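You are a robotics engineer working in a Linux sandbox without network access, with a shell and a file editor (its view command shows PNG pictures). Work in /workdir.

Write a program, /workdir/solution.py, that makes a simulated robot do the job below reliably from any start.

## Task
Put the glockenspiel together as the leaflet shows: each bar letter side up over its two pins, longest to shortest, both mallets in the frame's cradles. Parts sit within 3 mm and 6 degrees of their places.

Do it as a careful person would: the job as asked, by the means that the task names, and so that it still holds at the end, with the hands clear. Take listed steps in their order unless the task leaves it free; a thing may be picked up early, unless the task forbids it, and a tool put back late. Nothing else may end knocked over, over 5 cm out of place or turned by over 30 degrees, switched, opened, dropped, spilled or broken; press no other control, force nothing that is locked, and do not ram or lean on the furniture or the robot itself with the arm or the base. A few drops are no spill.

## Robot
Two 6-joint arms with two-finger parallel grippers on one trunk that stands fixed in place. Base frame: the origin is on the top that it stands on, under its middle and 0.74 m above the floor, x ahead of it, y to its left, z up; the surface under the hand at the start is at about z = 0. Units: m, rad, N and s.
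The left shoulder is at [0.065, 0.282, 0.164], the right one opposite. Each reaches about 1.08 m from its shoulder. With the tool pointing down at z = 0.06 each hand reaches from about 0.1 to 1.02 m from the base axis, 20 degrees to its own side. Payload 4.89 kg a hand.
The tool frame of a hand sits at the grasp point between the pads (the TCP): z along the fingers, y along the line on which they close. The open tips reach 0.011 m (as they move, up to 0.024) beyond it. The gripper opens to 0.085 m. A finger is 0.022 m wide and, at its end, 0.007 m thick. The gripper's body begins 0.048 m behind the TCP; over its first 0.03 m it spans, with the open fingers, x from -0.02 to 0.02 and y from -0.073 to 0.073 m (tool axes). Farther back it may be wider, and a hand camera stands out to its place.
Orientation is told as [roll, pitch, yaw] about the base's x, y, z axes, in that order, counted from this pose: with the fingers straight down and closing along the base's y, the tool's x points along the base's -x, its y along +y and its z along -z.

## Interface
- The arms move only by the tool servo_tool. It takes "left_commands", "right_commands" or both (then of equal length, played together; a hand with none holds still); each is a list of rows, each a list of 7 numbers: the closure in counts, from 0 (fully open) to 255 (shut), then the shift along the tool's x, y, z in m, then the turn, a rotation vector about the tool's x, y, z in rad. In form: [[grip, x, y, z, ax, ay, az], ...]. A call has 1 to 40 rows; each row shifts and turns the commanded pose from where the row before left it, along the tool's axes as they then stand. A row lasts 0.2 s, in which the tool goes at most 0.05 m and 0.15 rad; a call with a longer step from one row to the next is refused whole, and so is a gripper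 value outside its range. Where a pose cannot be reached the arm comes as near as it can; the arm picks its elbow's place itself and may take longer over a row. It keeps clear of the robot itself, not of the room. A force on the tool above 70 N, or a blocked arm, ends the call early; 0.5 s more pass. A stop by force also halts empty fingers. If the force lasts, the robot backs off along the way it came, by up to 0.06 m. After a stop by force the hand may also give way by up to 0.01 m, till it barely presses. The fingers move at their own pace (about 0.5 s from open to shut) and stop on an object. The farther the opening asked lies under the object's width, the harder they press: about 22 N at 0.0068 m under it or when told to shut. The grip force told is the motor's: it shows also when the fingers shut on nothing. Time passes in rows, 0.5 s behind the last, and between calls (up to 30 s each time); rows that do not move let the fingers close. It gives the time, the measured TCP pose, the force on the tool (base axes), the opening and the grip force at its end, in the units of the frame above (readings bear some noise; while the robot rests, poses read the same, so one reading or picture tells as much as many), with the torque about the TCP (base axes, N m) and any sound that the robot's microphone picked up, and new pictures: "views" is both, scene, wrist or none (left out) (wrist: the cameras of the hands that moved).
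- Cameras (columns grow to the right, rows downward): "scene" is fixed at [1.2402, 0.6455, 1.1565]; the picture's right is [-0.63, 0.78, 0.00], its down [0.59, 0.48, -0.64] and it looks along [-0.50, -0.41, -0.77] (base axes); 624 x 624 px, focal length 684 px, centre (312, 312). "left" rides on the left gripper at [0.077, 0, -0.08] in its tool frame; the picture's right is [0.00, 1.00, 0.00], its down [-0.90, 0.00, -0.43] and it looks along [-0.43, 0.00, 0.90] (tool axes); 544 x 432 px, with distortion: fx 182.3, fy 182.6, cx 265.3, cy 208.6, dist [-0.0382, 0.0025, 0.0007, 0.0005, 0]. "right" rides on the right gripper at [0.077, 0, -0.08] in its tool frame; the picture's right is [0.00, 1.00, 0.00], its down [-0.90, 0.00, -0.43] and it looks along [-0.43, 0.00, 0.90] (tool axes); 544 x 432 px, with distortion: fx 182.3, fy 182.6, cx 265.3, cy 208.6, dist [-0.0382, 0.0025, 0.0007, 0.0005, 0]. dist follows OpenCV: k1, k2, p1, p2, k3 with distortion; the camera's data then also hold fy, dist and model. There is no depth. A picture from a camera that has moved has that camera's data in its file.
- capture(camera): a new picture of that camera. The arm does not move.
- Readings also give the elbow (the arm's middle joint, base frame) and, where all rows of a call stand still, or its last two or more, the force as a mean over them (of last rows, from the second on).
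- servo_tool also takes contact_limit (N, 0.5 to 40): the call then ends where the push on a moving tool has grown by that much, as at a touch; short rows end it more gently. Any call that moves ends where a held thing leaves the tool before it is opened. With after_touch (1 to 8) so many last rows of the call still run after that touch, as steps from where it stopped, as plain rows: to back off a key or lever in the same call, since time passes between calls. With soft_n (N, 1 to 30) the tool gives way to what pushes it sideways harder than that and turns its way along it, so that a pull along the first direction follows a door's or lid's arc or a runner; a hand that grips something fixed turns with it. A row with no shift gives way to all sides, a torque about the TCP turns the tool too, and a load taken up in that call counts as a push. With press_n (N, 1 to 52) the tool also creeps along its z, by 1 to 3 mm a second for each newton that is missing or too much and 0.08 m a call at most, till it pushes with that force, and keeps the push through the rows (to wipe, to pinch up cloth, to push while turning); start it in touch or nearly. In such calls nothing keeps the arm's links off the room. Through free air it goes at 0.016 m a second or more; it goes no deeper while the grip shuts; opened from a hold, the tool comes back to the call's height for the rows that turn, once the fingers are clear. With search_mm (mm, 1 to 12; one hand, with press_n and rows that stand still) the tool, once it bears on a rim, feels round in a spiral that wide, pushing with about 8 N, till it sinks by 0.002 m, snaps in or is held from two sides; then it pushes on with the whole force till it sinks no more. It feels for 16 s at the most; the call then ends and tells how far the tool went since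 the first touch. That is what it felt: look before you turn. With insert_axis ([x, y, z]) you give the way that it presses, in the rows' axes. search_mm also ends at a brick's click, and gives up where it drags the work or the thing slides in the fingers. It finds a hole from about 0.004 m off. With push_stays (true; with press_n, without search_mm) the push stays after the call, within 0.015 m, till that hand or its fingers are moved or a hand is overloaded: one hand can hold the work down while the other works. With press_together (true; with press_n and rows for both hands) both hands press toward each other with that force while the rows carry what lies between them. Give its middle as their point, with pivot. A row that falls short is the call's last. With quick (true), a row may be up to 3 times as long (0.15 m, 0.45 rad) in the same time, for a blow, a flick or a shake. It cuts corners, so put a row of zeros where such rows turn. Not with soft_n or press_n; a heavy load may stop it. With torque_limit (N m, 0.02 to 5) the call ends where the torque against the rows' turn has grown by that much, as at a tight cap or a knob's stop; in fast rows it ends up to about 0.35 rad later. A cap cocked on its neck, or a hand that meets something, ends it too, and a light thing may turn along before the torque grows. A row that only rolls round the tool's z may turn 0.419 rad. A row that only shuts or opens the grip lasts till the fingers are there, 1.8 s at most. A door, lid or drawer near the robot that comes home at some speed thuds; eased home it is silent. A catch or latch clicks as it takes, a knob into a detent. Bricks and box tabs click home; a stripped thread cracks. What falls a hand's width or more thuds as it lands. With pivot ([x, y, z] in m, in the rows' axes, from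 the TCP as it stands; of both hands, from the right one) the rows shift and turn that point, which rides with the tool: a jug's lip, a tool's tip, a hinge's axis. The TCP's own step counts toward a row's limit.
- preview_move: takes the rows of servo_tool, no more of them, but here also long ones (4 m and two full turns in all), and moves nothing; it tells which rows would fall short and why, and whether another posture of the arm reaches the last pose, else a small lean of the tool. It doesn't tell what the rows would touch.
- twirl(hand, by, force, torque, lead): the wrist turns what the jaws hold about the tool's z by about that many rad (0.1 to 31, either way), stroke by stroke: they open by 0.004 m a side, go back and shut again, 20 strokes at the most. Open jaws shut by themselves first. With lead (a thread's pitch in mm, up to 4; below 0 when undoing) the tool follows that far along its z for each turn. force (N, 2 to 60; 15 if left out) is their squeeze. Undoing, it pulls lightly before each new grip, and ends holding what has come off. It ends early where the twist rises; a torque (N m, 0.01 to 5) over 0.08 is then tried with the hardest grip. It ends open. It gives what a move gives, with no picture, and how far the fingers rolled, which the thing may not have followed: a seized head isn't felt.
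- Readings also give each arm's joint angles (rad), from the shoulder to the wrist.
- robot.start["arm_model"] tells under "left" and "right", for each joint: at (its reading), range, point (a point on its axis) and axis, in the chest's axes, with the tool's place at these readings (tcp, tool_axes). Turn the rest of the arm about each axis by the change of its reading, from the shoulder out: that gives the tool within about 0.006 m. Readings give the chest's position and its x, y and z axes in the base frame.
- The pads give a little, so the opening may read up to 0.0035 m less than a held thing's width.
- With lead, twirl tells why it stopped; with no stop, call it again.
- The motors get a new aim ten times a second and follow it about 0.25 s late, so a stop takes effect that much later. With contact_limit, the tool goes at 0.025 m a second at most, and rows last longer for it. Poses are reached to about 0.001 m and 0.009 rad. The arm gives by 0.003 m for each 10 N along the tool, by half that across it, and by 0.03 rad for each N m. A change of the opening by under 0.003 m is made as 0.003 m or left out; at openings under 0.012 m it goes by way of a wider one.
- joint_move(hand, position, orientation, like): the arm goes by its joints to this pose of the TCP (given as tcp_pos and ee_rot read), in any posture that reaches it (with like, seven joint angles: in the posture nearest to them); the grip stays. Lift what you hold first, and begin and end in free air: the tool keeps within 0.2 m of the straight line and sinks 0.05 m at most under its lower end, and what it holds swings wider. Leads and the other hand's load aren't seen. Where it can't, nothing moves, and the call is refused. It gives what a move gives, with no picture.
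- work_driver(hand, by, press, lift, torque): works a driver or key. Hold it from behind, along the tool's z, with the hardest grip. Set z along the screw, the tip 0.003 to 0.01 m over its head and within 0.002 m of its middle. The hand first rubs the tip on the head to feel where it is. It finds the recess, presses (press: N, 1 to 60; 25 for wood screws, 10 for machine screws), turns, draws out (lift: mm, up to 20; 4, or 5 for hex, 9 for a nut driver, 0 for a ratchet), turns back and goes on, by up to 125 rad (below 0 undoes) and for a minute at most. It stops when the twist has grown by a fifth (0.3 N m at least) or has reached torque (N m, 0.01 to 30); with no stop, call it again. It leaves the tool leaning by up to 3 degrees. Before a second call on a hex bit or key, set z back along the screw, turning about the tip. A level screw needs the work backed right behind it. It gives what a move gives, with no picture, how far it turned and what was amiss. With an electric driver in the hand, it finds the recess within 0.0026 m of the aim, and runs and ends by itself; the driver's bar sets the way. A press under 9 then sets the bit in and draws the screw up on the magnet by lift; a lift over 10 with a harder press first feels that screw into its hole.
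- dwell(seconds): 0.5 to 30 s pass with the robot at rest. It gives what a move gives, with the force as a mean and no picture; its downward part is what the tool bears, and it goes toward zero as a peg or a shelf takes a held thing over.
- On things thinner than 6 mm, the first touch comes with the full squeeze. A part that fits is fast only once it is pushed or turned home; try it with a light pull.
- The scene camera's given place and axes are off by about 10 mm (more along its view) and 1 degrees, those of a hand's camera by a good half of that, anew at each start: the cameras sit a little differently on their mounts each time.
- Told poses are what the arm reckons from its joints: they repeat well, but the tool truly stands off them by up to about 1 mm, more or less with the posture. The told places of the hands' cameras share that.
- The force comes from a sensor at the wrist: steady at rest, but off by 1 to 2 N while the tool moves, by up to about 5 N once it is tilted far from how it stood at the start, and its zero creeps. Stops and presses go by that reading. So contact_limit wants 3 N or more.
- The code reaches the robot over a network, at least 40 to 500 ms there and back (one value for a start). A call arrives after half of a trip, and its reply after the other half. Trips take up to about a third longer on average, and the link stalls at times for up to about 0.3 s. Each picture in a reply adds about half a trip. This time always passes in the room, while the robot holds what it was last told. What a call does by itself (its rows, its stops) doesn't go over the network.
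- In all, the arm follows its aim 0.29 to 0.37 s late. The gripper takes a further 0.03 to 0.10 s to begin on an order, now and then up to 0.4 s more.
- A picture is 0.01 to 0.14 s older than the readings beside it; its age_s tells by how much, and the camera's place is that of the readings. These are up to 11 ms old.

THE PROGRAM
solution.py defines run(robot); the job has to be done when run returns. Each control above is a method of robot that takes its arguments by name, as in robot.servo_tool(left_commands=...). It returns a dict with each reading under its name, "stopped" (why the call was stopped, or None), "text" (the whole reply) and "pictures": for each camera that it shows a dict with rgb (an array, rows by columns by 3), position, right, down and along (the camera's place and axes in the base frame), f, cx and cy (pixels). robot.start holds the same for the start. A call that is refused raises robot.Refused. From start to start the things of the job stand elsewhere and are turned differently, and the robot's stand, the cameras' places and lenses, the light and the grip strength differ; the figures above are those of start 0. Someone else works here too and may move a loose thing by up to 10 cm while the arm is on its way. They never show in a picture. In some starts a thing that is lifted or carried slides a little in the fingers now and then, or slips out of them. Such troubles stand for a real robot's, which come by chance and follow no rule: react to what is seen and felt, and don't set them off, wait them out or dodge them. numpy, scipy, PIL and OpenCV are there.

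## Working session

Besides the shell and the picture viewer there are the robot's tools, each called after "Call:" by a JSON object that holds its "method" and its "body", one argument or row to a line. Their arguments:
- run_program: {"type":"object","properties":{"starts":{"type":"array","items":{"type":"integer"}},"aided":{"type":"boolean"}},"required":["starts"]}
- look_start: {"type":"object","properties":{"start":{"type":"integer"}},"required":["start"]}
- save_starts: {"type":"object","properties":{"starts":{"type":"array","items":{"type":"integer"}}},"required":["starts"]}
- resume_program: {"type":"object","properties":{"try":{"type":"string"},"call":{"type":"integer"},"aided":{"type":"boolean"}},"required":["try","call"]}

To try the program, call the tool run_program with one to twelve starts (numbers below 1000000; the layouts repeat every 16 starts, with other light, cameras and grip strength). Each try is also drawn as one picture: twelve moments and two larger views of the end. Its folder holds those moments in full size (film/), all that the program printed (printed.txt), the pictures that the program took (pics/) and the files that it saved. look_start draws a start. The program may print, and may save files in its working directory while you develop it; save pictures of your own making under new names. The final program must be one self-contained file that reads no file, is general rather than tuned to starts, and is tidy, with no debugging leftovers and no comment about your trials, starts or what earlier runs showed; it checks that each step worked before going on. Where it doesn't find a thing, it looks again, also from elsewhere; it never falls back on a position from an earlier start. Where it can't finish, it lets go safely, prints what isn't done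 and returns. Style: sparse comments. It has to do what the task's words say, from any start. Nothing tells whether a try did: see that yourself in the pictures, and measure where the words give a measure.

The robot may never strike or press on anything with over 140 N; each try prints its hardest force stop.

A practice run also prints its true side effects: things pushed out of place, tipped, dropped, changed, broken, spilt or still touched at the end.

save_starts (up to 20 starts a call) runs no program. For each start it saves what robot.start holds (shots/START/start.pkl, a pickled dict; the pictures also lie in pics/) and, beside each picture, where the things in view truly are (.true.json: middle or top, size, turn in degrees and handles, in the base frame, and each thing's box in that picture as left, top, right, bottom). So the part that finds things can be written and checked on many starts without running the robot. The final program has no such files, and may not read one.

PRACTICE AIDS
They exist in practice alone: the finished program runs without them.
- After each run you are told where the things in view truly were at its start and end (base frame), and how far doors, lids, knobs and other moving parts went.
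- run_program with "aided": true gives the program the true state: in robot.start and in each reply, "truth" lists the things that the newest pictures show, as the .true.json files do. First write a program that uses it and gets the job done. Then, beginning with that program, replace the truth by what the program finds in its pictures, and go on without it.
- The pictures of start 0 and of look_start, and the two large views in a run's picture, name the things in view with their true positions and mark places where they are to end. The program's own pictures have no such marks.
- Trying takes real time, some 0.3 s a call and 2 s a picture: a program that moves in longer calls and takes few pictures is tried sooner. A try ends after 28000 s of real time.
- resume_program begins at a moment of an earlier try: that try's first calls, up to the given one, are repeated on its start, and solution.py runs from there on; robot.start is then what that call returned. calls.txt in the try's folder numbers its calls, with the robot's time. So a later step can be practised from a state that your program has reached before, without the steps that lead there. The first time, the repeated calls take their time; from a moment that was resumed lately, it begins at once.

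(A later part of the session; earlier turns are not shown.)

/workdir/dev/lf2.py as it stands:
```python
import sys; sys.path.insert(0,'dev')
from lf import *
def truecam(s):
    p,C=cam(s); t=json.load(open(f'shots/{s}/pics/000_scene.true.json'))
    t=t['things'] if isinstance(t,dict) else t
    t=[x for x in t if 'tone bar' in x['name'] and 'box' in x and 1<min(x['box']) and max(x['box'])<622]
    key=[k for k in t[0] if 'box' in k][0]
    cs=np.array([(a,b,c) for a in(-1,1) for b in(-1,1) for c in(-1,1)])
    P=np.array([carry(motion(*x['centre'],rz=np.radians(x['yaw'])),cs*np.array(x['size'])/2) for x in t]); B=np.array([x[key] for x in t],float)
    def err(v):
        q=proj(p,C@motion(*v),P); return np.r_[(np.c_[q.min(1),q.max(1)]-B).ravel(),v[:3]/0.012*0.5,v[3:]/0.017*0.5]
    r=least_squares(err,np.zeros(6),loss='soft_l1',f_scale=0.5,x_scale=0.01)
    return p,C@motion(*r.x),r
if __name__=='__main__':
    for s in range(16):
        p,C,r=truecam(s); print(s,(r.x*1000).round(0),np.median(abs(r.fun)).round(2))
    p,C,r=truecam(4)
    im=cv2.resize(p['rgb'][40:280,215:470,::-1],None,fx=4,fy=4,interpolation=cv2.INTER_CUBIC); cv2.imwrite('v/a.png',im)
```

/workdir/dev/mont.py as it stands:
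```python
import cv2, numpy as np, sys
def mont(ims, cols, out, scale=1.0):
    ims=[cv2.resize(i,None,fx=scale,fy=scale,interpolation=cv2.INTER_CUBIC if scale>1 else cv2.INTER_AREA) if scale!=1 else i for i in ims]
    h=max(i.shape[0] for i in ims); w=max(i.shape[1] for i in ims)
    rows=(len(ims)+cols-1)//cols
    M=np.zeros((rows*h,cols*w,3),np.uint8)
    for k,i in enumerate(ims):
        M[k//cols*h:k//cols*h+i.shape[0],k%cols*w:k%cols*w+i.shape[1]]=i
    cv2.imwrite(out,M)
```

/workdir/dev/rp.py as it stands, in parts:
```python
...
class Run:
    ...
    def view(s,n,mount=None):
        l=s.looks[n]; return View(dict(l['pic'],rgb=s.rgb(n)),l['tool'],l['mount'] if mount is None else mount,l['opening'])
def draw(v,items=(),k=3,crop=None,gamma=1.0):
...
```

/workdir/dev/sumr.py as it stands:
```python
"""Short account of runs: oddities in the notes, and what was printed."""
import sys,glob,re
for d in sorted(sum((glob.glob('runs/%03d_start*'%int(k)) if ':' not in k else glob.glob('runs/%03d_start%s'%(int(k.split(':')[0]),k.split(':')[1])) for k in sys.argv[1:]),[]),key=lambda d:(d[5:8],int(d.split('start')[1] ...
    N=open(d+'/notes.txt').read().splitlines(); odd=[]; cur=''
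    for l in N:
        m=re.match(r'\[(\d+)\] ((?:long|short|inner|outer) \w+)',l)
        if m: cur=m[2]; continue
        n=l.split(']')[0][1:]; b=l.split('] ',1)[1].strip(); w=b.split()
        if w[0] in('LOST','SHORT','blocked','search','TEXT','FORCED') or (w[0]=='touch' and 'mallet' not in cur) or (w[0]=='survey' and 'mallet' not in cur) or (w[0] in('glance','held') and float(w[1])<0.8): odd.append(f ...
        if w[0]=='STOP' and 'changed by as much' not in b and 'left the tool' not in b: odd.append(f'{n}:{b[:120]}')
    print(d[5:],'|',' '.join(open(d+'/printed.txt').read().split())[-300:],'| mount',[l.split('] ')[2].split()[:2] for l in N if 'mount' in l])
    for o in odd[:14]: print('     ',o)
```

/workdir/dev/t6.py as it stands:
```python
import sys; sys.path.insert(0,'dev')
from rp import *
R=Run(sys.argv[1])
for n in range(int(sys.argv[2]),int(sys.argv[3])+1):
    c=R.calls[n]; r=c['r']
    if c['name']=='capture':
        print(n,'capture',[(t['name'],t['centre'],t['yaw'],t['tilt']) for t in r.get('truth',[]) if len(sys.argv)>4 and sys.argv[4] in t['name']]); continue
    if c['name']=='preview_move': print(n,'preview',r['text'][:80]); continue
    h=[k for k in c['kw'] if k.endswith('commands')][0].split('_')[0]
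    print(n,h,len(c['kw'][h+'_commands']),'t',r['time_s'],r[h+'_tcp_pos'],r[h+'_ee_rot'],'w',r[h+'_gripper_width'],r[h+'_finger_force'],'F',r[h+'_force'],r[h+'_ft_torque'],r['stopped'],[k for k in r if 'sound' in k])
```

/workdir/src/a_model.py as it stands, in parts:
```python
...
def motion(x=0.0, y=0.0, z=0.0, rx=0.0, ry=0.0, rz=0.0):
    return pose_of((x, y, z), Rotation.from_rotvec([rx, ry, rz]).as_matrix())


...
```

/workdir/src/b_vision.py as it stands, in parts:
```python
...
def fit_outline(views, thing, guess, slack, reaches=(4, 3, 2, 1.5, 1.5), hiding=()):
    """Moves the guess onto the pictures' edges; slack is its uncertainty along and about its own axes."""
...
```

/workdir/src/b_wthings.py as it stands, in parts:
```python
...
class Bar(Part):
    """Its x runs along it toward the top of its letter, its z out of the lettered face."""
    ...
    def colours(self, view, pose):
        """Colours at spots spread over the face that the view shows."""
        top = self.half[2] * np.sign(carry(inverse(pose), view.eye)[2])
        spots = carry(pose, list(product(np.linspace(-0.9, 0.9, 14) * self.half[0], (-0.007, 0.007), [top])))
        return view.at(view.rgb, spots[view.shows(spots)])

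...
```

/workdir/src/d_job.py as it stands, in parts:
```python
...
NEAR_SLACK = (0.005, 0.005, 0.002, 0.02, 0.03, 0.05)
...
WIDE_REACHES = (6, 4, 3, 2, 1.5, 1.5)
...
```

Call:
{"method": "run_program", "body": {
  "starts": [32,33,34,37,38,39,40,42,43,45,46,47],
  "aided": true
}}

```text
start 32: the program ran to its end; ended at 622 s after 272 calls; force stops 0; side effects: none; picture: runs/016_start32/film.png
truly, at the start (base frame, m): glockenspiel frame middle [0.464, 0.093, 0.031], turned 90.0 degrees; long red tone bar middle [0.451, -0.264, 0.023], turned -175.0 degrees; long orange tone bar middle [0.441, 0.467, 0.023], turned 176.0 degrees; long yellow tone bar middle [0.595, -0.251, 0.023], turned -175.0 degrees; long green tone bar middle [0.584, 0.457, 0.023], turned 176.0 degrees; long teal tone bar middle [0.356, -0.272, 0.023], turned -175.0 degrees; long blue tone bar middle [0.499, -0.26, 0.023], turned -175.0 degrees; long purple tone bar middle [0.488, 0.463, 0.023], turned 176.0 degrees; short red tone bar middle [0.404, -0.268, 0.023], turned -175.0 degrees; short orange tone bar middle [0.345, 0.474, 0.023], turned 176.0 degrees; short yellow tone bar middle [0.643, -0.247, 0.023], turned -175.0 degrees; short green tone bar middle [0.393, 0.47, 0.023], turned 176.0 degrees; short teal tone bar middle [0.536, 0.46, 0.023], turned 176.0 degrees; short blue tone bar middle [0.547, -0.256, 0.023], turned -175.0 degrees; red-headed mallet middle [0.638, 0.086, 0.031], turned 96.0 degrees; red-headed mallet middle [0.601, 0.083, 0.031], turned -84.0 degrees
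truly, at the end (base frame, m): glockenspiel frame middle [0.464, 0.093, 0.031], turned 90.0 degrees; long red tone bar middle [0.428, -0.089, 0.048], turned 90.0 degrees; long orange tone bar middle [0.428, -0.059, 0.048], turned 90.0 degrees; long yellow tone bar middle [0.428, -0.029, 0.048], turned 90.0 degrees; long green tone bar middle [0.427, 0.003, 0.048], turned 90.0 degrees; long teal tone bar middle [0.428, 0.031, 0.048], turned 90.0 degrees; long blue tone bar middle [0.427, 0.061, 0.048], turned 90.0 degrees; long purple tone bar middle [0.427, 0.092, 0.048], turned 91.0 degrees; short red tone bar middle [0.426, 0.121, 0.048], turned 90.0 degrees; short orange tone bar middle [0.427, 0.153, 0.048], turned 90.0 degrees; short yellow tone bar middle [0.428, 0.181, 0.048], turned 90.0 degrees; short green tone bar middle [0.427, 0.211, 0.048], turned 90.0 degrees; short teal tone bar middle [0.428, 0.241, 0.048], turned 90.0 degrees; short blue tone bar middle [0.426, 0.272, 0.048], turned 90.0 degrees; red-headed mallet middle [0.549, 0.093, 0.032], turned 90.0 degrees; red-headed mallet middle [0.518, 0.093, 0.032], turned -90.0 degrees
The glockenspiel is together.
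cpu 92.7

start 33: the program ran to its end; ended at 547 s after 264 calls; force stops 0; side effects: none; picture: runs/016_start33/film.png
truly, at the start (base frame, m): glockenspiel frame middle [0.448, 0.013, 0.031], turned 90.0 degrees; long red tone bar middle [0.455, -0.32, 0.023], turned -178.0 degrees; long orange tone bar middle [0.473, 0.389, 0.023], turned 165.0 degrees; long yellow tone bar middle [0.599, -0.316, 0.023], turned -178.0 degrees; long green tone bar middle [0.612, 0.352, 0.023], turned 165.0 degrees; long teal tone bar middle [0.359, -0.322, 0.023], turned -178.0 degrees; long blue tone bar middle [0.503, -0.318, 0.023], turned -178.0 degrees; long purple tone bar middle [0.519, 0.377, 0.023], turned 165.0 degrees; short red tone bar middle [0.407, -0.321, 0.023], turned -178.0 degrees; short orange tone bar middle [0.38, 0.414, 0.023], turned 165.0 degrees; short yellow tone bar middle [0.647, -0.315, 0.023], turned -178.0 degrees; short green tone bar middle [0.426, 0.402, 0.023], turned 165.0 degrees; short teal tone bar middle [0.566, 0.364, 0.023], turned 165.0 degrees; short blue tone bar middle [0.551, -0.317, 0.023], turned -178.0 degrees; red-headed mallet middle [0.646, 0.006, 0.031], turned 89.0 degrees; red-headed mallet middle [0.609, 0.006, 0.031], turned -91.0 degrees
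truly, at the end (base frame, m): glockenspiel frame middle [0.448, 0.013, 0.031], turned 90.0 degrees; long red tone bar middle [0.409, -0.166, 0.048], turned 90.0 degrees; long orange tone bar middle [0.41, -0.138, 0.048], turned 90.0 degrees; long yellow tone bar middle [0.411, -0.106, 0.048], turned 89.0 degrees; long green tone bar middle [0.411, -0.077, 0.048], turned 90.0 degrees; long teal tone bar middle [0.411, -0.047, 0.048], turned 90.0 degrees; long blue tone bar middle [0.41, -0.016, 0.048], turned 89.0 degrees; long purple tone bar middle [0.412, 0.013, 0.048], turned 90.0 degrees; short red tone bar middle [0.412, 0.042, 0.048], turned 90.0 degrees; short orange tone bar middle [0.412, 0.073, 0.048], turned 90.0 degrees; short yellow tone bar middle [0.412, 0.102, 0.048], turned 90.0 degrees; short green tone bar middle [0.413, 0.134, 0.048], turned 89.0 degrees; short teal tone bar middle [0.412, 0.163, 0.048], turned 90.0 degrees; short blue tone bar middle [0.412, 0.193, 0.048], turned 89.0 degrees; red-headed mallet middle [0.533, 0.012, 0.032], turned 90.0 degrees; red-headed mallet middle [0.502, 0.013, 0.032], turned -90.0 degrees
The glockenspiel is together.
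cpu 88.1

start 34: the program ran to its end; ended at 573 s after 262 calls; force stops 0; side effects: none; picture: runs/016_start34/film.png
truly, at the start (base frame, m): glockenspiel frame middle [0.449, 0.015, 0.031], turned 89.0 degrees; long red tone bar middle [0.456, -0.318, 0.023], turned -179.0 degrees; long orange tone bar middle [0.41, 0.386, 0.023], turned 180.0 degrees; long yellow tone bar middle [0.6, -0.316, 0.023], turned -179.0 degrees; long green tone bar middle [0.554, 0.386, 0.023], turned 180.0 degrees; long teal tone bar middle [0.36, -0.32, 0.023], turned -179.0 degrees; long blue tone bar middle [0.504, -0.318, 0.023], turned -179.0 degrees; long purple tone bar middle [0.458, 0.386, 0.023], turned 180.0 degrees; short red tone bar middle [0.408, -0.319, 0.023], turned -179.0 degrees; short orange tone bar middle [0.314, 0.387, 0.023], turned 180.0 degrees; short yellow tone bar middle [0.648, -0.315, 0.023], turned -179.0 degrees; short green tone bar middle [0.362, 0.387, 0.023], turned 180.0 degrees; short teal tone bar middle [0.506, 0.386, 0.023], turned 180.0 degrees; short blue tone bar middle [0.552, -0.317, 0.023], turned -179.0 degrees; red-headed mallet middle [0.651, 0.045, 0.031], turned 95.0 degrees; red-headed mallet middle [0.614, 0.043, 0.031], turned -85.0 degrees
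truly, at the end (base frame, m): glockenspiel frame middle [0.449, 0.015, 0.031], turned 89.0 degrees; long red tone bar middle [0.41, -0.166, 0.048], turned 89.0 degrees; long orange tone bar middle [0.411, -0.135, 0.048], turned 89.0 degrees; long yellow tone bar middle [0.411, -0.104, 0.048], turned 89.0 degrees; long green tone bar middle [0.412, -0.075, 0.048], turned 89.0 degrees; long teal tone bar middle [0.411, -0.044, 0.048], turned 89.0 degrees; long blue tone bar middle [0.413, -0.015, 0.048], turned 89.0 degrees; long purple tone bar middle [0.411, 0.015, 0.048], turned 89.0 degrees; short red tone bar middle [0.413, 0.045, 0.048], turned 89.0 degrees; short orange tone bar middle [0.413, 0.074, 0.048], turned 89.0 degrees; short yellow tone bar middle [0.414, 0.104, 0.048], turned 89.0 degrees; short green tone bar middle [0.414, 0.134, 0.048], turned 89.0 degrees; short teal tone bar middle [0.414, 0.165, 0.048], turned 89.0 degrees; short blue tone bar middle [0.413, 0.195, 0.048], turned 88.0 degrees; red-headed mallet middle [0.533, 0.014, 0.032], turned 89.0 degrees; red-headed mallet middle [0.503, 0.014, 0.032], turned -91.0 degrees
The glockenspiel is together.
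cpu 80.5

start 37: the program ran to its end; ended at 595 s after 282 calls; force stops 0; side effects: none; picture: runs/016_start37/film.png
truly, at the start (base frame, m): glockenspiel frame middle [0.444, 0.023, 0.031], turned 89.0 degrees; long red tone bar middle [0.419, -0.306, 0.023], turned -178.0 degrees; long orange tone bar middle [0.466, 0.41, 0.023], turned 178.0 degrees; long yellow tone bar middle [0.563, -0.302, 0.023], turned -178.0 degrees; long green tone bar middle [0.61, 0.406, 0.023], turned 178.0 degrees; long teal tone bar middle [0.323, -0.309, 0.023], turned -178.0 degrees; long blue tone bar middle [0.467, -0.305, 0.023], turned -178.0 degrees; long purple tone bar middle [0.514, 0.408, 0.023], turned 178.0 degrees; short red tone bar middle [0.371, -0.308, 0.023], turned -178.0 degrees; short orange tone bar middle [0.37, 0.413, 0.023], turned 178.0 degrees; short yellow tone bar middle [0.611, -0.301, 0.023], turned -178.0 degrees; short green tone bar middle [0.418, 0.411, 0.023], turned 178.0 degrees; short teal tone bar middle [0.562, 0.407, 0.023], turned 178.0 degrees; short blue tone bar middle [0.515, -0.303, 0.023], turned -178.0 degrees; red-headed mallet middle [0.652, 0.079, 0.031], turned 97.0 degrees; red-headed mallet middle [0.615, 0.075, 0.031], turned -83.0 degrees
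truly, at the end (base frame, m): glockenspiel frame middle [0.444, 0.023, 0.031], turned 89.0 degrees; long red tone bar middle [0.404, -0.157, 0.048], turned 89.0 degrees; long orange tone bar middle [0.405, -0.127, 0.048], turned 89.0 degrees; long yellow tone bar middle [0.405, -0.096, 0.048], turned 89.0 degrees; long green tone bar middle [0.405, -0.066, 0.048], turned 89.0 degrees; long teal tone bar middle [0.406, -0.037, 0.048], turned 89.0 degrees; long blue tone bar middle [0.407, -0.007, 0.048], turned 89.0 degrees; long purple tone bar middle [0.408, 0.023, 0.048], turned 89.0 degrees; short red tone bar middle [0.407, 0.052, 0.048], turned 89.0 degrees; short orange tone bar middle [0.409, 0.083, 0.048], turned 89.0 degrees; short yellow tone bar middle [0.409, 0.112, 0.048], turned 89.0 degrees; short green tone bar middle [0.409, 0.143, 0.048], turned 89.0 degrees; short teal tone bar middle [0.41, 0.173, 0.048], turned 89.0 degrees; short blue tone bar middle [0.411, 0.203, 0.048], turned 89.0 degrees; red-headed mallet middle [0.529, 0.021, 0.032], turned 89.0 degrees; red-headed mallet middle [0.498, 0.022, 0.032], turned -91.0 degrees
The glockenspiel is together.
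cpu 89.7

start 38: the program ran to its end; ended at 614 s after 297 calls; force stops 0; side effects: none; picture: runs/016_start38/film.png
truly, at the start (base frame, m): glockenspiel frame middle [0.458, 0.07, 0.031], turned 88.0 degrees; long red tone bar middle [0.41, -0.263, 0.023], turned -178.0 degrees; long orange tone bar middle [0.407, 0.473, 0.023], turned 162.0 degrees; long yellow tone bar middle [0.554, -0.259, 0.023], turned -178.0 degrees; long green tone bar middle [0.543, 0.427, 0.023], turned 162.0 degrees; long teal tone bar middle [0.314, -0.266, 0.023], turned -178.0 degrees; long blue tone bar middle [0.458, -0.262, 0.023], turned -178.0 degrees; long purple tone bar middle [0.452, 0.457, 0.023], turned 162.0 degrees; short red tone bar middle [0.362, -0.264, 0.023], turned -178.0 degrees; short orange tone bar middle [0.316, 0.503, 0.023], turned 162.0 degrees; short yellow tone bar middle [0.602, -0.258, 0.023], turned -178.0 degrees; short green tone bar middle [0.361, 0.488, 0.023], turned 162.0 degrees; short teal tone bar middle [0.498, 0.442, 0.023], turned 162.0 degrees; short blue tone bar middle [0.506, -0.26, 0.023], turned -178.0 degrees; red-headed mallet middle [0.637, 0.11, 0.031], turned 89.0 degrees; red-headed mallet middle [0.6, 0.11, 0.031], turned -91.0 degrees
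truly, at the end (base frame, m): glockenspiel frame middle [0.458, 0.069, 0.031], turned 88.0 degrees; long red tone bar middle [0.414, -0.11, 0.048], turned 88.0 degrees; long orange tone bar middle [0.417, -0.08, 0.048], turned 88.0 degrees; long yellow tone bar middle [0.417, -0.051, 0.048], turned 88.0 degrees; long green tone bar middle [0.419, -0.02, 0.048], turned 88.0 degrees; long teal tone bar middle [0.419, 0.011, 0.048], turned 88.0 degrees; long blue tone bar middle [0.419, 0.039, 0.048], turned 88.0 degrees; long purple tone bar middle [0.421, 0.071, 0.048], turned 88.0 degrees; short red tone bar middle [0.423, 0.1, 0.048], turned 88.0 degrees; short orange tone bar middle [0.423, 0.132, 0.048], turned 88.0 degrees; short yellow tone bar middle [0.425, 0.159, 0.048], turned 88.0 degrees; short green tone bar middle [0.425, 0.189, 0.048], turned 88.0 degrees; short teal tone bar middle [0.427, 0.221, 0.048], turned 88.0 degrees; short blue tone bar middle [0.428, 0.25, 0.048], turned 88.0 degrees; red-headed mallet middle [0.543, 0.067, 0.032], turned 88.0 degrees; red-headed mallet middle [0.512, 0.068, 0.032], turned -92.0 degrees
The glockenspiel is together.
cpu 88.8

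start 39: the program ran to its end; ended at 578 s after 260 calls; force stops 0; side effects: none; picture: runs/016_start39/film.png
truly, at the start (base frame, m): glockenspiel frame middle [0.434, 0.126, 0.031], turned 96.0 degrees; long red tone bar middle [0.426, -0.208, 0.023], turned 179.0 degrees; long orange tone bar middle [0.434, 0.492, 0.023], turned -166.0 degrees; long yellow tone bar middle [0.57, -0.211, 0.023], turned 179.0 degrees; long green tone bar middle [0.574, 0.526, 0.023], turned -166.0 degrees; long teal tone bar middle [0.33, -0.207, 0.023], turned 179.0 degrees; long blue tone bar middle [0.474, -0.209, 0.023], turned 179.0 degrees; long purple tone bar middle [0.481, 0.503, 0.023], turned -166.0 degrees; short red tone bar middle [0.378, -0.208, 0.023], turned 179.0 degrees; short orange tone bar middle [0.341, 0.469, 0.023], turned -166.0 degrees; short yellow tone bar middle [0.618, -0.211, 0.023], turned 179.0 degrees; short green tone bar middle [0.388, 0.48, 0.023], turned -166.0 degrees; short teal tone bar middle [0.527, 0.515, 0.023], turned -166.0 degrees; short blue tone bar middle [0.522, -0.21, 0.023], turned 179.0 degrees; red-headed mallet middle [0.635, 0.068, 0.031], turned 83.0 degrees; red-headed mallet middle [0.598, 0.072, 0.031], turned -97.0 degrees
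truly, at the end (base frame, m): glockenspiel frame middle [0.434, 0.126, 0.031], turned 96.0 degrees; long red tone bar middle [0.417, -0.059, 0.048], turned 96.0 degrees; long orange tone bar middle [0.414, -0.028, 0.048], turned 96.0 degrees; long yellow tone bar middle [0.411, 0.001, 0.048], turned 96.0 degrees; long green tone bar middle [0.407, 0.032, 0.048], turned 96.0 degrees; long teal tone bar middle [0.404, 0.062, 0.048], turned 96.0 degrees; long blue tone bar middle [0.401, 0.09, 0.048], turned 96.0 degrees; long purple tone bar middle [0.397, 0.12, 0.048], turned 96.0 degrees; short red tone bar middle [0.394, 0.15, 0.048], turned 96.0 degrees; short orange tone bar middle [0.391, 0.181, 0.048], turned 96.0 degrees; short yellow tone bar middle [0.387, 0.21, 0.048], turned 96.0 degrees; short green tone bar middle [0.383, 0.239, 0.048], turned 96.0 degrees; short teal tone bar middle [0.381, 0.27, 0.048], turned 96.0 degrees; short blue tone bar middle [0.378, 0.3, 0.048], turned 96.0 degrees; red-headed mallet middle [0.519, 0.134, 0.032], turned 96.0 degrees; red-headed mallet middle [0.487, 0.132, 0.032], turned -84.0 degrees
The glockenspiel is together.
cpu 82.3

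start 40: the program ran to its end; ended at 585 s after 264 calls; force stops 0; side effects: none; picture: runs/016_start40/film.png
truly, at the start (base frame, m): glockenspiel frame middle [0.458, 0.046, 0.031], turned 91.0 degrees; long red tone bar middle [0.459, -0.287, 0.023], turned 175.0 degrees; long orange tone bar middle [0.379, 0.395, 0.023], turned 173.0 degrees; long yellow tone bar middle [0.602, -0.299, 0.023], turned 175.0 degrees; long green tone bar middle [0.522, 0.378, 0.023], turned 173.0 degrees; long teal tone bar middle [0.363, -0.279, 0.023], turned 175.0 degrees; long blue tone bar middle [0.507, -0.291, 0.023], turned 175.0 degrees; long purple tone bar middle [0.426, 0.39, 0.023], turned 173.0 degrees; short red tone bar middle [0.411, -0.283, 0.023], turned 175.0 degrees; short orange tone bar middle [0.283, 0.407, 0.023], turned 173.0 degrees; short yellow tone bar middle [0.65, -0.303, 0.023], turned 175.0 degrees; short green tone bar middle [0.331, 0.401, 0.023], turned 173.0 degrees; short teal tone bar middle [0.474, 0.384, 0.023], turned 173.0 degrees; short blue tone bar middle [0.554, -0.295, 0.023], turned 175.0 degrees; red-headed mallet middle [0.652, 0.017, 0.031], turned 87.0 degrees; red-headed mallet middle [0.615, 0.019, 0.031], turned -93.0 degrees
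truly, at the end (base frame, m): glockenspiel frame middle [0.458, 0.046, 0.031], turned 91.0 degrees; long red tone bar middle [0.423, -0.136, 0.048], turned 91.0 degrees; long orange tone bar middle [0.423, -0.104, 0.048], turned 91.0 degrees; long yellow tone bar middle [0.423, -0.074, 0.048], turned 91.0 degrees; long green tone bar middle [0.422, -0.045, 0.048], turned 91.0 degrees; long teal tone bar middle [0.422, -0.014, 0.048], turned 91.0 degrees; long blue tone bar middle [0.421, 0.014, 0.048], turned 91.0 degrees; long purple tone bar middle [0.42, 0.044, 0.048], turned 91.0 degrees; short red tone bar middle [0.421, 0.074, 0.048], turned 91.0 degrees; short orange tone bar middle [0.421, 0.106, 0.048], turned 91.0 degrees; short yellow tone bar middle [0.421, 0.134, 0.048], turned 91.0 degrees; short green tone bar middle [0.42, 0.165, 0.048], turned 91.0 degrees; short teal tone bar middle [0.419, 0.194, 0.048], turned 91.0 degrees; short blue tone bar middle [0.419, 0.225, 0.048], turned 92.0 degrees; red-headed mallet middle [0.543, 0.047, 0.032], turned 91.0 degrees; red-headed mallet middle [0.512, 0.047, 0.032], turned -89.0 degrees
The glockenspiel is together.
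cpu 89.6

start 42: the program ran to its end; ended at 563 s after 260 calls; force stops 1, the hardest at 70 N; side effects: none; picture: runs/016_start42/film.png
truly, at the start (base frame, m): glockenspiel frame middle [0.45, -0.025, 0.031], turned 95.0 degrees; long red tone bar middle [0.415, -0.365, 0.023], turned 180.0 degrees; long orange tone bar middle [0.469, 0.377, 0.023], turned 162.0 degrees; long yellow tone bar middle [0.559, -0.366, 0.023], turned 180.0 degrees; long green tone bar middle [0.607, 0.333, 0.023], turned 162.0 degrees; long teal tone bar middle [0.319, -0.365, 0.023], turned 180.0 degrees; long blue tone bar middle [0.463, -0.366, 0.023], turned 180.0 degrees; long purple tone bar middle [0.515, 0.362, 0.023], turned 162.0 degrees; short red tone bar middle [0.367, -0.365, 0.023], turned 180.0 degrees; short orange tone bar middle [0.378, 0.406, 0.023], turned 162.0 degrees; short yellow tone bar middle [0.607, -0.367, 0.023], turned 180.0 degrees; short green tone bar middle [0.424, 0.392, 0.023], turned 162.0 degrees; short teal tone bar middle [0.561, 0.348, 0.023], turned 162.0 degrees; short blue tone bar middle [0.511, -0.366, 0.023], turned 180.0 degrees; red-headed mallet middle [0.653, -0.02, 0.031], turned 98.0 degrees; red-headed mallet middle [0.617, -0.025, 0.031], turned -82.0 degrees
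truly, at the end (base frame, m): glockenspiel frame middle [0.45, -0.025, 0.031], turned 95.0 degrees; long red tone bar middle [0.429, -0.207, 0.048], turned 95.0 degrees; long orange tone bar middle [0.425, -0.179, 0.048], turned 95.0 degrees; long yellow tone bar middle [0.423, -0.147, 0.048], turned 95.0 degrees; long green tone bar middle [0.42, -0.119, 0.048], turned 95.0 degrees; long teal tone bar middle [0.419, -0.089, 0.048], turned 95.0 degrees; long blue tone bar middle [0.415, -0.059, 0.048], turned 95.0 degrees; long purple tone bar middle [0.413, -0.029, 0.048], turned 95.0 degrees; short red tone bar middle [0.411, 0.0, 0.048], turned 95.0 degrees; short orange tone bar middle [0.408, 0.03, 0.048], turned 95.0 degrees; short yellow tone bar middle [0.406, 0.06, 0.048], turned 95.0 degrees; short green tone bar middle [0.403, 0.09, 0.048], turned 94.0 degrees; short teal tone bar middle [0.401, 0.121, 0.048], turned 95.0 degrees; short blue tone bar middle [0.396, 0.151, 0.048], turned 95.0 degrees; red-headed mallet middle [0.534, -0.019, 0.032], turned 95.0 degrees; red-headed mallet middle [0.503, -0.021, 0.032], turned -85.0 degrees
The glockenspiel is together.
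cpu 82.7

start 43: the program ran to its end; ended at 542 s after 260 calls; force stops 0; side effects: none; picture: runs/016_start43/film.png
truly, at the start (base frame, m): glockenspiel frame middle [0.441, 0.036, 0.031], turned 94.0 degrees; long red tone bar middle [0.365, -0.321, 0.023], turned 179.0 degrees; long orange tone bar middle [0.488, 0.406, 0.023], turned -174.0 degrees; long yellow tone bar middle [0.509, -0.323, 0.023], turned 179.0 degrees; long green tone bar middle [0.631, 0.421, 0.023], turned -174.0 degrees; long teal tone bar middle [0.269, -0.32, 0.023], turned 179.0 degrees; long blue tone bar middle [0.413, -0.322, 0.023], turned 179.0 degrees; long purple tone bar middle [0.536, 0.411, 0.023], turned -174.0 degrees; short red tone bar middle [0.317, -0.32, 0.023], turned 179.0 degrees; short orange tone bar middle [0.392, 0.397, 0.023], turned -174.0 degrees; short yellow tone bar middle [0.557, -0.323, 0.023], turned 179.0 degrees; short green tone bar middle [0.44, 0.401, 0.023], turned -174.0 degrees; short teal tone bar middle [0.583, 0.416, 0.023], turned -174.0 degrees; short blue tone bar middle [0.461, -0.322, 0.023], turned 179.0 degrees; red-headed mallet middle [0.637, -0.01, 0.031], turned 97.0 degrees; red-headed mallet middle [0.6, -0.014, 0.031], turned -83.0 degrees
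truly, at the end (base frame, m): glockenspiel frame middle [0.441, 0.036, 0.031], turned 94.0 degrees; long red tone bar middle [0.417, -0.145, 0.048], turned 94.0 degrees; long orange tone bar middle [0.415, -0.118, 0.048], turned 94.0 degrees; long yellow tone bar middle [0.413, -0.088, 0.048], turned 94.0 degrees; long green tone bar middle [0.41, -0.057, 0.048], turned 94.0 degrees; long teal tone bar middle [0.408, -0.028, 0.048], turned 94.0 degrees; long blue tone bar middle [0.406, 0.004, 0.048], turned 94.0 degrees; long purple tone bar middle [0.403, 0.034, 0.048], turned 94.0 degrees; short red tone bar middle [0.402, 0.062, 0.048], turned 94.0 degrees; short orange tone bar middle [0.401, 0.092, 0.048], turned 94.0 degrees; short yellow tone bar middle [0.397, 0.122, 0.048], turned 94.0 degrees; short green tone bar middle [0.396, 0.154, 0.048], turned 94.0 degrees; short teal tone bar middle [0.394, 0.183, 0.048], turned 94.0 degrees; short blue tone bar middle [0.392, 0.213, 0.048], turned 94.0 degrees; red-headed mallet middle [0.525, 0.042, 0.032], turned 94.0 degrees; red-headed mallet middle [0.494, 0.039, 0.032], turned -86.0 degrees
The glockenspiel is together.
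cpu 75.5

start 45: the program ran to its end; ended at 568 s after 260 calls; force stops 0; side effects: none; picture: runs/016_start45/film.png
truly, at the start (base frame, m): glockenspiel frame middle [0.447, -0.056, 0.031], turned 90.0 degrees; long red tone bar middle [0.432, -0.399, 0.023], turned -180.0 degrees; long orange tone bar middle [0.422, 0.299, 0.023], turned 179.0 degrees; long yellow tone bar middle [0.576, -0.399, 0.023], turned -180.0 degrees; long green tone bar middle [0.566, 0.297, 0.023], turned 179.0 degrees; long teal tone bar middle [0.336, -0.399, 0.023], turned -180.0 degrees; long blue tone bar middle [0.48, -0.399, 0.023], turned -180.0 degrees; long purple tone bar middle [0.47, 0.298, 0.023], turned 179.0 degrees; short red tone bar middle [0.384, -0.399, 0.023], turned -180.0 degrees; short orange tone bar middle [0.326, 0.3, 0.023], turned 179.0 degrees; short yellow tone bar middle [0.624, -0.399, 0.023], turned -180.0 degrees; short green tone bar middle [0.374, 0.299, 0.023], turned 179.0 degrees; short teal tone bar middle [0.518, 0.297, 0.023], turned 179.0 degrees; short blue tone bar middle [0.528, -0.399, 0.023], turned -180.0 degrees; red-headed mallet middle [0.639, -0.088, 0.031], turned 95.0 degrees; red-headed mallet middle [0.603, -0.092, 0.031], turned -85.0 degrees
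truly, at the end (base frame, m): glockenspiel frame middle [0.447, -0.056, 0.031], turned 90.0 degrees; long red tone bar middle [0.409, -0.238, 0.048], turned 90.0 degrees; long orange tone bar middle [0.41, -0.206, 0.048], turned 90.0 degrees; long yellow tone bar middle [0.41, -0.176, 0.048], turned 89.0 degrees; long green tone bar middle [0.41, -0.148, 0.048], turned 90.0 degrees; long teal tone bar middle [0.411, -0.118, 0.048], turned 90.0 degrees; long blue tone bar middle [0.41, -0.088, 0.048], turned 90.0 degrees; long purple tone bar middle [0.411, -0.058, 0.048], turned 90.0 degrees; short red tone bar middle [0.41, -0.027, 0.048], turned 90.0 degrees; short orange tone bar middle [0.412, 0.003, 0.048], turned 90.0 degrees; short yellow tone bar middle [0.411, 0.034, 0.048], turned 90.0 degrees; short green tone bar middle [0.412, 0.063, 0.048], turned 90.0 degrees; short teal tone bar middle [0.412, 0.092, 0.048], turned 90.0 degrees; short blue tone bar middle [0.412, 0.124, 0.048], turned 90.0 degrees; red-headed mallet middle [0.532, -0.057, 0.032], turned 90.0 degrees; red-headed mallet middle [0.502, -0.057, 0.032], turned -90.0 degrees
The glockenspiel is together.
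cpu 85.4

start 46: the program ran to its end; ended at 670 s after 281 calls; force stops 0; side effects: none; picture: runs/016_start46/film.png
truly, at the start (base frame, m): glockenspiel frame middle [0.438, -0.034, 0.031], turned 88.0 degrees; long red tone bar middle [0.416, -0.37, 0.023], turned -180.0 degrees; long orange tone bar middle [0.468, 0.35, 0.023], turned 180.0 degrees; long yellow tone bar middle [0.56, -0.37, 0.023], turned -180.0 degrees; long green tone bar middle [0.612, 0.349, 0.023], turned 180.0 degrees; long teal tone bar middle [0.32, -0.37, 0.023], turned -180.0 degrees; long blue tone bar middle [0.464, -0.37, 0.023], turned -180.0 degrees; long purple tone bar middle [0.516, 0.349, 0.023], turned 180.0 degrees; short red tone bar middle [0.368, -0.37, 0.023], turned -180.0 degrees; short orange tone bar middle [0.372, 0.351, 0.023], turned 180.0 degrees; short yellow tone bar middle [0.608, -0.37, 0.023], turned -180.0 degrees; short green tone bar middle [0.42, 0.35, 0.023], turned 180.0 degrees; short teal tone bar middle [0.564, 0.349, 0.023], turned 180.0 degrees; short blue tone bar middle [0.512, -0.37, 0.023], turned -180.0 degrees; red-headed mallet middle [0.638, 0.046, 0.031], turned 75.0 degrees; red-headed mallet middle [0.603, 0.055, 0.031], turned -105.0 degrees
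truly, at the end (base frame, m): glockenspiel frame middle [0.438, -0.034, 0.031], turned 88.0 degrees; long red tone bar middle [0.397, -0.211, 0.048], turned 88.0 degrees; long orange tone bar middle [0.397, -0.183, 0.048], turned 88.0 degrees; long yellow tone bar middle [0.398, -0.153, 0.048], turned 88.0 degrees; long green tone bar middle [0.398, -0.124, 0.048], turned 88.0 degrees; long teal tone bar middle [0.4, -0.093, 0.048], turned 88.0 degrees; long blue tone bar middle [0.401, -0.063, 0.048], turned 88.0 degrees; long purple tone bar middle [0.4, -0.034, 0.048], turned 88.0 degrees; short red tone bar middle [0.403, -0.002, 0.048], turned 88.0 degrees; short orange tone bar middle [0.404, 0.027, 0.048], turned 88.0 degrees; short yellow tone bar middle [0.405, 0.056, 0.048], turned 88.0 degrees; short green tone bar middle [0.405, 0.087, 0.048], turned 88.0 degrees; short teal tone bar middle [0.406, 0.117, 0.048], turned 89.0 degrees; short blue tone bar middle [0.407, 0.146, 0.048], turned 89.0 degrees; red-headed mallet middle [0.523, -0.037, 0.032], turned 89.0 degrees; red-headed mallet middle [0.492, -0.036, 0.032], turned -91.0 degrees
The glockenspiel is together.
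cpu 77.2

start 47: the program ran to its end; ended at 535 s after 265 calls; force stops 0; side effects: none; picture: runs/016_start47/film.png
truly, at the start (base frame, m): glockenspiel frame middle [0.445, 0.032, 0.031], turned 88.0 degrees; long red tone bar middle [0.451, -0.308, 0.023], turned 174.0 degrees; long orange tone bar middle [0.476, 0.411, 0.023], turned 165.0 degrees; long yellow tone bar middle [0.595, -0.322, 0.023], turned 174.0 degrees; long green tone bar middle [0.614, 0.372, 0.023], turned 165.0 degrees; long teal tone bar middle [0.356, -0.298, 0.023], turned 174.0 degrees; long blue tone bar middle [0.499, -0.312, 0.023], turned 174.0 degrees; long purple tone bar middle [0.522, 0.398, 0.023], turned 165.0 degrees; short red tone bar middle [0.404, -0.303, 0.023], turned 174.0 degrees; short orange tone bar middle [0.383, 0.436, 0.023], turned 165.0 degrees; short yellow tone bar middle [0.643, -0.326, 0.023], turned 174.0 degrees; short green tone bar middle [0.429, 0.424, 0.023], turned 165.0 degrees; short teal tone bar middle [0.568, 0.385, 0.023], turned 165.0 degrees; short blue tone bar middle [0.547, -0.317, 0.023], turned 174.0 degrees; red-headed mallet middle [0.652, 0.101, 0.031], turned 99.0 degrees; red-headed mallet middle [0.615, 0.095, 0.031], turned -81.0 degrees
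truly, at the end (base frame, m): glockenspiel frame middle [0.445, 0.032, 0.031], turned 88.0 degrees; long red tone bar middle [0.402, -0.148, 0.048], turned 88.0 degrees; long orange tone bar middle [0.403, -0.117, 0.048], turned 88.0 degrees; long yellow tone bar middle [0.403, -0.088, 0.048], turned 88.0 degrees; long green tone bar middle [0.405, -0.058, 0.048], turned 88.0 degrees; long teal tone bar middle [0.406, -0.028, 0.048], turned 88.0 degrees; long blue tone bar middle [0.407, 0.003, 0.048], turned 88.0 degrees; long purple tone bar middle [0.409, 0.033, 0.048], turned 88.0 degrees; short red tone bar middle [0.41, 0.062, 0.048], turned 88.0 degrees; short orange tone bar middle [0.411, 0.093, 0.048], turned 87.0 degrees; short yellow tone bar middle [0.412, 0.122, 0.048], turned 88.0 degrees; short green tone bar middle [0.413, 0.153, 0.048], turned 88.0 degrees; short teal tone bar middle [0.414, 0.182, 0.048], turned 88.0 degrees; short blue tone bar middle [0.415, 0.212, 0.048], turned 88.0 degrees; red-headed mallet middle [0.53, 0.029, 0.032], turned 88.0 degrees; red-headed mallet middle [0.498, 0.03, 0.032], turned -92.0 degrees
The glockenspiel is together.
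cpu 78.9
```

```bash
cd /workdir; python dev/sumr.py 16 | cut -c1-170; python dev/lf4.py runs/016_* | cut -c6-
```

```text
016_start32 | The glockenspiel is together. cpu 92.7 | mount [['22', '0.053'], ['21', '0.055']]
      162:short yellow:LOST 0.0 [ 0.5778 -0.1173  0.1099]
      168:short yellow:survey short yellow bar [((1.0), [0.6037, -0.1667, 0.0109], (-2.961), 
      170:short yellow:blocked 0.0063737142287834565
      177:short yellow:touch 3.2
016_start33 | The glockenspiel is together. cpu 88.1 | mount [['20', '0.089'], ['19', '0.063']]
016_start34 | The glockenspiel is together. cpu 80.5 | mount [['22', '0.07'], ['21', '0.064']]
016_start37 | The glockenspiel is together. cpu 89.7 | mount [['20', '0.089'], ['17', '0.079']]
      27:long red:LOST 0.0 [ 0.4199 -0.3066  0.0565]
      33:long red:survey long red bar [((1.0), [0.4189, -0.3062, 0.0232], (1.607), (0.00
      38:long red:LOST 0.0 [ 0.4183 -0.2951  0.1102]
      44:long red:survey long red bar [((1.0), [0.4251, -0.3059, 0.023], (-1.523), (-0.0
016_start38 | The glockenspiel is together. cpu 88.8 | mount [['24', '0.05'], ['20', '0.066']]
      206:short blue:TEXT heard: thud
      206:short blue:LOST 0.0 [ 0.4931 -0.1719  0.1094]
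      212:short blue:survey short blue bar [((1.0), [0.4966, -0.1933, 0.0109], (-2.902), (-
      214:short blue:blocked 0.012026083760635558
      220:short blue:blocked 0.012472281882412568
      226:short blue:blocked 0.012667920944068031
      232:short blue:blocked 0.016396860148366416
      238:short blue:blocked 0.008244099969664666
016_start39 | The glockenspiel is together. cpu 82.3 | mount [['21', '0.082'], ['21', '0.076']]
      178:short green:held 0.72 [-1.2 -0.1 -0.1  0.4  9.9 -7.7]
016_start40 | The glockenspiel is together. cpu 89.6 | mount [['22', '0.073'], ['19', '0.049']]
      29:long red:held 0.76 [ 0.1 -0.2 -0.3 -0.1  0.2  0.1]
      209:short blue:touch 18.6
016_start42 | The glockenspiel is together. cpu 82.7 | mount [['22', '0.084'], ['18', '0.103']]
      106:STOP stopped in row 2 (right hand): the force on the tool passed its limit at 70 N (the readings are from after the stop
016_start43 | The glockenspiel is together. cpu 75.5 | mount [['21', '0.06'], ['17', '0.043']]
016_start45 | The glockenspiel is together. cpu 85.4 | mount [['21', '0.069'], ['16', '0.061']]
016_start46 | The glockenspiel is together. cpu 77.2 | mount [['22', '0.058'], ['20', '0.061']]
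      24:long red:glance 0.0 [-2.3  1.8 -0.9 -0.6 10.5 10.3]
      34:long red:survey long red bar []
      37:long red:search long red bar [[0.416, -0.37, 0.024], [0.392, -0.364, 0.019], [0
      43:long red:survey long red bar [((1.0), [0.4161, -0.3702, 0.0232], (1.571), (-0.0
016_start47 | The glockenspiel is together. cpu 78.9 | mount [['21', '0.05'], ['17', '0.051']]
      122:long purple:held 0.77 [ 0.4 -0.2  0.8  0.  -2.9 -1.4]
016_start32 score 0.31 0.38 moved mm [ 10. -10.] turn -5.0
016_start33 score 0.14 0.19 moved mm [ 0. -0.] turn 0.1
016_start34 score 0.34 0.31 moved mm [ 2. -1.] turn -0.5
016_start37 score 0.12 0.10 moved mm [-1. -3.] turn -0.4
016_start38 score 0.14 0.17 moved mm [55. 29.] turn -16.7
016_start39 score 0.12 0.13 moved mm [-4. -4.] turn -1.9
016_start40 score 0.49 0.69 moved mm [8. 0.] turn 1.2
016_start42 score 0.31 0.73 moved mm [-2.  3.] turn -2.0
016_start43 score 0.14 0.14 moved mm [-0. -1.] turn 0.0
016_start45 score 0.14 0.13 moved mm [  1. -11.] turn 4.4
016_start46 score 0.11 0.16 moved mm [  22. -112.] turn -9.4
016_start47 score 0.12 0.17 moved mm [ -9. -28.] turn 19.7
```

```bash
cd /workdir; cat dev/lf4.py; ls runs/016_start38/pics | head -5; awk -F'[][]' '$2>=98 && $2<=112' runs/016_start42/notes.txt | cut -c1-330; python dev/t6.py 16:42 101 110 | cut -c1-200
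```

```text
"""How far the leaflet was moved in a run, from the first and last film frames."""
import sys; sys.path.insert(0,'dev')
from lf2 import *
from scipy.optimize import minimize
W,H,lean,LEAVES=pickle.load(open('dev/leaves.pkl','rb'))
c=0.003
gr=lambda rgb:cv2.GaussianBlur(cv2.cvtColor(rgb,cv2.COLOR_RGB2GRAY).astype(np.float32),(0,0),0.6)
hp=lambda a:np.clip(cv2.GaussianBlur(a,(0,0),1.0)-cv2.GaussianBlur(a,(0,0),4),-12,12)
g=np.stack(np.meshgrid(np.arange(-W/2,W/2,c),np.arange(H,0,-c)),-1); G=np.dstack([0*g[...,0],g])
p4,C4,_=truecam(4); T=hp(sample(gr(p4['rgb']),proj(p4,C4,carry(leaf(*LEAVES[4],lean),G))))
def find(rgb,p,C,v0):
    gray=gr(rgb); best=(-9,)
    g=np.stack(np.meshgrid(np.arange(-W/2-0.06,W/2+0.06,c),np.arange(H+2*c,-2*c,-c)),-1); B=np.dstack([0*g[...,0],g])
    for yaw in v0[2]+np.radians(np.arange(-24,25,2)):
        for x in v0[0]+np.arange(-0.03,0.09,0.007):
            m=cv2.matchTemplate(hp(sample(gray,proj(p,C,carry(leaf(x,v0[1],yaw,lean),B)))),T,cv2.TM_CCOEFF_NORMED); i,j=np.unravel_index(m.argmax(),m.shape)
            if m.max()>best[0]: best=(m.max(),*carry(leaf(x,v0[1],yaw),(0,-0.06+c*j,0))[:2],yaw)
    v0=np.array(best[1:]); sc=lambda v:-float(cv2.matchTemplate(hp(sample(gray,proj(p,C,carry(leaf(*v,lean),G)))),T,cv2.TM_CCOEFF_NORMED)[0,0])
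    r=minimize(sc,v0,method='Nelder-Mead',options=dict(initial_simplex=v0+np.vstack([np.zeros(3),np.diag([.004,.004,.02])])))
    return r.x,-r.fun
for d in sys.argv[1:]:
    s=int(d.split('start')[1])%16; p,C,_=truecam(s); f=sorted(glob.glob(d+'/film/*.png'))
    fr=lambda x:cv2.resize(cv2.imread(x)[:,120:520,::-1],(624,624),interpolation=cv2.INTER_CUBIC)
    a,sa=find(fr(f[0]),p,C,LEAVES[s]); b,sb=find(fr(f[-1]),p,C,LEAVES[s])
    mid=lambda v:carry(leaf(*v),(0,0,H/2))
    print(d,'score %.2f %.2f'%(sa,sb),'moved mm',((mid(b)-mid(a))[:2]*1000).round(),'turn',np.degrees(b[2]-a[2]).round(1))
000_left.json
000_left.png
000_right.json
000_right.png
000_scene.json
[103]   held 1.0 [ 0.  -0.1  0.1  0.1 -5.4 -4.1]
[103]   refit [-0.2  0.1  0.3  0.4 -0.2 -0.5] [{'felt': (138, 202), 'pin': (111, 129), 'cradle': (0, 0)}]
[106]    STOP stopped in row 2 (right hand): the force on the tool passed its limit at 70 N (the readings are from after the stop); the commanded pose is now the measured one
[107]   grasp right -0.0 0.0 0.014 0.036 0.0
[109]   glance 1.0 [  0.1   1.    1.7  -0.2 -10.9   0. ]
[109]     letter [0.9  0.38 0.   0.  ]
[109]   astray? [[0.02, 0.33, 0.34], [0.02, 0.34, 0.34]] [0. 0. 0.]
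[109]   astray? [[0.02, 0.33, 0.34], [0.02, 0.34, 0.34]] [0. 0. 0.]
[109] long purple bar
[109]   grasp left 0.0 0.0 0.014 0.036 0.0
[112]   glance 1.0 [ 0.5 -0.1  0.4 -0.3 -3.4  0.6]
[112]     letter [0.85 0.73 0.   0.  ]
[112]   astray? [[-37.56, -137.87, -4.82], [-51.91, -116.42, -4.82]] [0.    0.    1.179]
[112]   astray? [[-37.56, -137.87, -4.82], [-51.91, -116.42, -4.82]] [0.    0.    1.179]
[112]   grasp left 0.0 0.0 0.014 0.036 0.0
101 right 3 t 216.6 [0.463, -0.3661, 0.0575] [0.0, 0.002, 1.565] w 0.0219 31.5 F [0.7, 0.0, -0.8] [0.01, 0.11, 0.0] None []
102 right 22 t 221.8 [0.4144, -0.0581, 0.0866] [0.0, 0.002, 0.082] w 0.0219 31.9 F [0.5, -0.6, -0.3] [0.1, 0.06, 0.03] None []
103 capture []
104 right 2 t 223.3 [0.4145, -0.0582, 0.0864] [-0.002, 0.002, 0.082] w 0.0219 31.9 F [0.4, -0.5, -0.5] [0.09, 0.04, 0.02] None []
105 right 6 t 225.3 [0.415, -0.0581, 0.0729] [-0.002, -0.007, 0.089] w 0.0219 31.7 F [0.3, -0.4, -0.7] [0.06, 0.04, 0.01] None []
106 right 2 t 226.2 [0.4146, -0.0583, 0.0737] [-0.002, -0.005, 0.087] w 0.0297 0.1 F [-0.1, 0.2, 1.2] [0.0, 0.04, 0.0] stopped in row 2 (right hand): the force on the tool passed its limit at 70 N (th
107 right 3 t 227.7 [0.4145, -0.058, 0.0895] [-0.004, -0.005, 0.087] w 0.0257 0.0 F [0.6, -0.5, -0.8] [0.09, 0.07, -0.02] None []
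108 right 2 t 228.9 [0.4153, -0.0574, 0.1089] [0.004, 0.0, 0.078] w 0.0365 0.0 F [0.3, -0.1, -1.0] [0.02, 0.03, 0.01] None []
109 capture []
110 right 14 t 232.8 [0.48, -0.3201, 0.4992] [-0.002, -0.002, 0.007] w 0.0365 0.1 F [-0.1, -0.5, -0.5] [0.08, -0.03, -0.01] None []
```

```bash
cd /workdir; grep -n "def truecam" -A10 dev/lf*.py | head -16; grep -n "def proj" -A3 dev/lf*.py | head -6; cat > /tmp/a.py <<'E'
import sys; sys.path.insert(0,'dev')
from rp import *
R=Run('16:46'); v=R.view(24); b=Bar(0); g=motion(0.416,-0.37,0.023,rz=-np.pi/2)
f=fit_outline([v],b,g,NEAR_SLACK,WIDE_REACHES); c=b.colours(v,f.pose); print(f.support,len(c),np.median(c,0))
vivid=c[np.argsort(c.min(1)/(c.max(1)+1))[:len(c)//2]]; print(cv2.cvtColor(np.median(vivid,0)[None,None]/255,cv2.COLOR_RGB2HSV))
ims=[draw(v,[(b,f.pose)],k=1)]+[draw(R.view(n),k=1) for n in (32,43)]
R=Run('16:38'); ims+=[draw(R.view(n),k=1) for n in (210,212)]
R=Run('16:32'); ims+=[draw(R.view(n),k=1) for n in (166,)]
mont(ims,3,'v/a.png',1)
E
python /tmp/a.py;  awk -F'[][]' '$2>=212 && $2<=250' runs/016_start38/notes.txt | grep -v "astray\|letter\|STOP" | cut -c1-130
```

```text
dev/lf2.py:3:def truecam(s):
dev/lf2.py-4-    p,C=cam(s); t=json.load(open(f'shots/{s}/pics/000_scene.true.json'))
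dev/lf2.py-5-    t=t['things'] if isinstance(t,dict) else t
dev/lf2.py-6-    t=[x for x in t if 'tone bar' in x['name'] and 'box' in x and 1<min(x['box']) and max(x['box'])<622]
dev/lf2.py-7-    key=[k for k in t[0] if 'box' in k][0]
dev/lf2.py-8-    cs=np.array([(a,b,c) for a in(-1,1) for b in(-1,1) for c in(-1,1)])
dev/lf2.py-9-    P=np.array([carry(motion(*x['centre'],rz=np.radians(x['yaw'])),cs*np.array(x['size'])/2) for x in t]); B=np.array([x[key] for x in t],float)
dev/lf2.py-10-    def err(v):
dev/lf2.py-11-        q=proj(p,C@motion(*v),P); return np.r_[(np.c_[q.min(1),q.max(1)]-B).ravel(),v[:3]/0.012*0.5,v[3:]/0.017*0.5]
dev/lf2.py-12-    r=least_squares(err,np.zeros(6),loss='soft_l1',f_scale=0.5,x_scale=0.01)
dev/lf2.py-13-    return p,C@motion(*r.x),r
dev/lf.py:6:def proj(p,C,P):
dev/lf.py-7-    q=carry(inverse(C),P); return q[...,:2]/q[...,2:]*p['f']+[p['cx'],p['cy']]
dev/lf.py-8-def leaf(x,y,yaw,lean=np.radians(30)): return motion(x,y,0,rz=yaw)@motion(ry=-lean)
dev/lf.py-9-if __name__=='__main__':
[{'side': (0, 0), 'end': (0, 0), 'hole': (0, 0), 'other hole': (0, 0)}] 0 [nan nan nan]
[[[nan nan nan]]]
[212]   survey short blue bar [((1.0), [0.4966, -0.1933, 0.0109], (-2.902), (-0.004), (0.01)), ((1.0), [0.4966, -0.1933, 0.0109], 
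[212]   grasp right -0.0 0.0 0.014 0.036 0.0
[214]   blocked 0.012026083760635558
[216]   grasp right -0.0 0.0 0.014 0.036 0.0
[218]   glance 1.0 [-0.1  0.1 -0.  -0.3  7.1 -1. ]
[218]   grasp right -0.0 0.0 0.014 0.036 0.0
[220]   blocked 0.012472281882412568
[222]   grasp right -0.0 0.0 0.014 0.036 0.0
[224]   glance 1.0 [ 0.2 -0.1  0.3  0.4  0.8 -2.3]
[224]   grasp right -0.0 0.0 0.014 0.036 0.012
[226]   blocked 0.012667920944068031
[228]   grasp right -0.0 0.0 0.014 0.036 0.0
[230]   glance 1.0 [ 0.  -0.  -0.   0.5 -0.3  0.4]
[230]   grasp right -0.0 0.0 0.014 0.036 0.012
[232]   blocked 0.016396860148366416
[234]   grasp right -0.0 0.0 0.014 0.036 0.0
[236]   glance 1.0 [ 0.3 -0.  -0.2  0.4  0.8  0.1]
[236]   grasp right -0.0 0.0 0.014 0.036 -0.012
[238]   blocked 0.008244099969664666
[243]   held 1.0 [ 0.1 -0.1  0.5 -0.1 -0.1 -0.8]
[243]   refit [-1.4  0.2  0.2 -0.1 -0.9 -4.7] [{'felt': (13, 26), 'pin': (56, 80), 'cradle': (64, 77)}]
[247]   grasp right 0.0 0.0 0.014 0.036 0.0
[249]   glance 1.0 [-0.6 -0.2  0.9  0.1  2.9 -2.9]
[249] inner mallet
numpy/_core/fromnumeric.py:3860: RuntimeWarning: Mean of empty slice.
  return _methods._mean(a, axis=axis, dtype=dtype,
numpy/_core/_methods.py:136: RuntimeWarning: invalid value encountered in divide
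  ret = um.true_divide(
```

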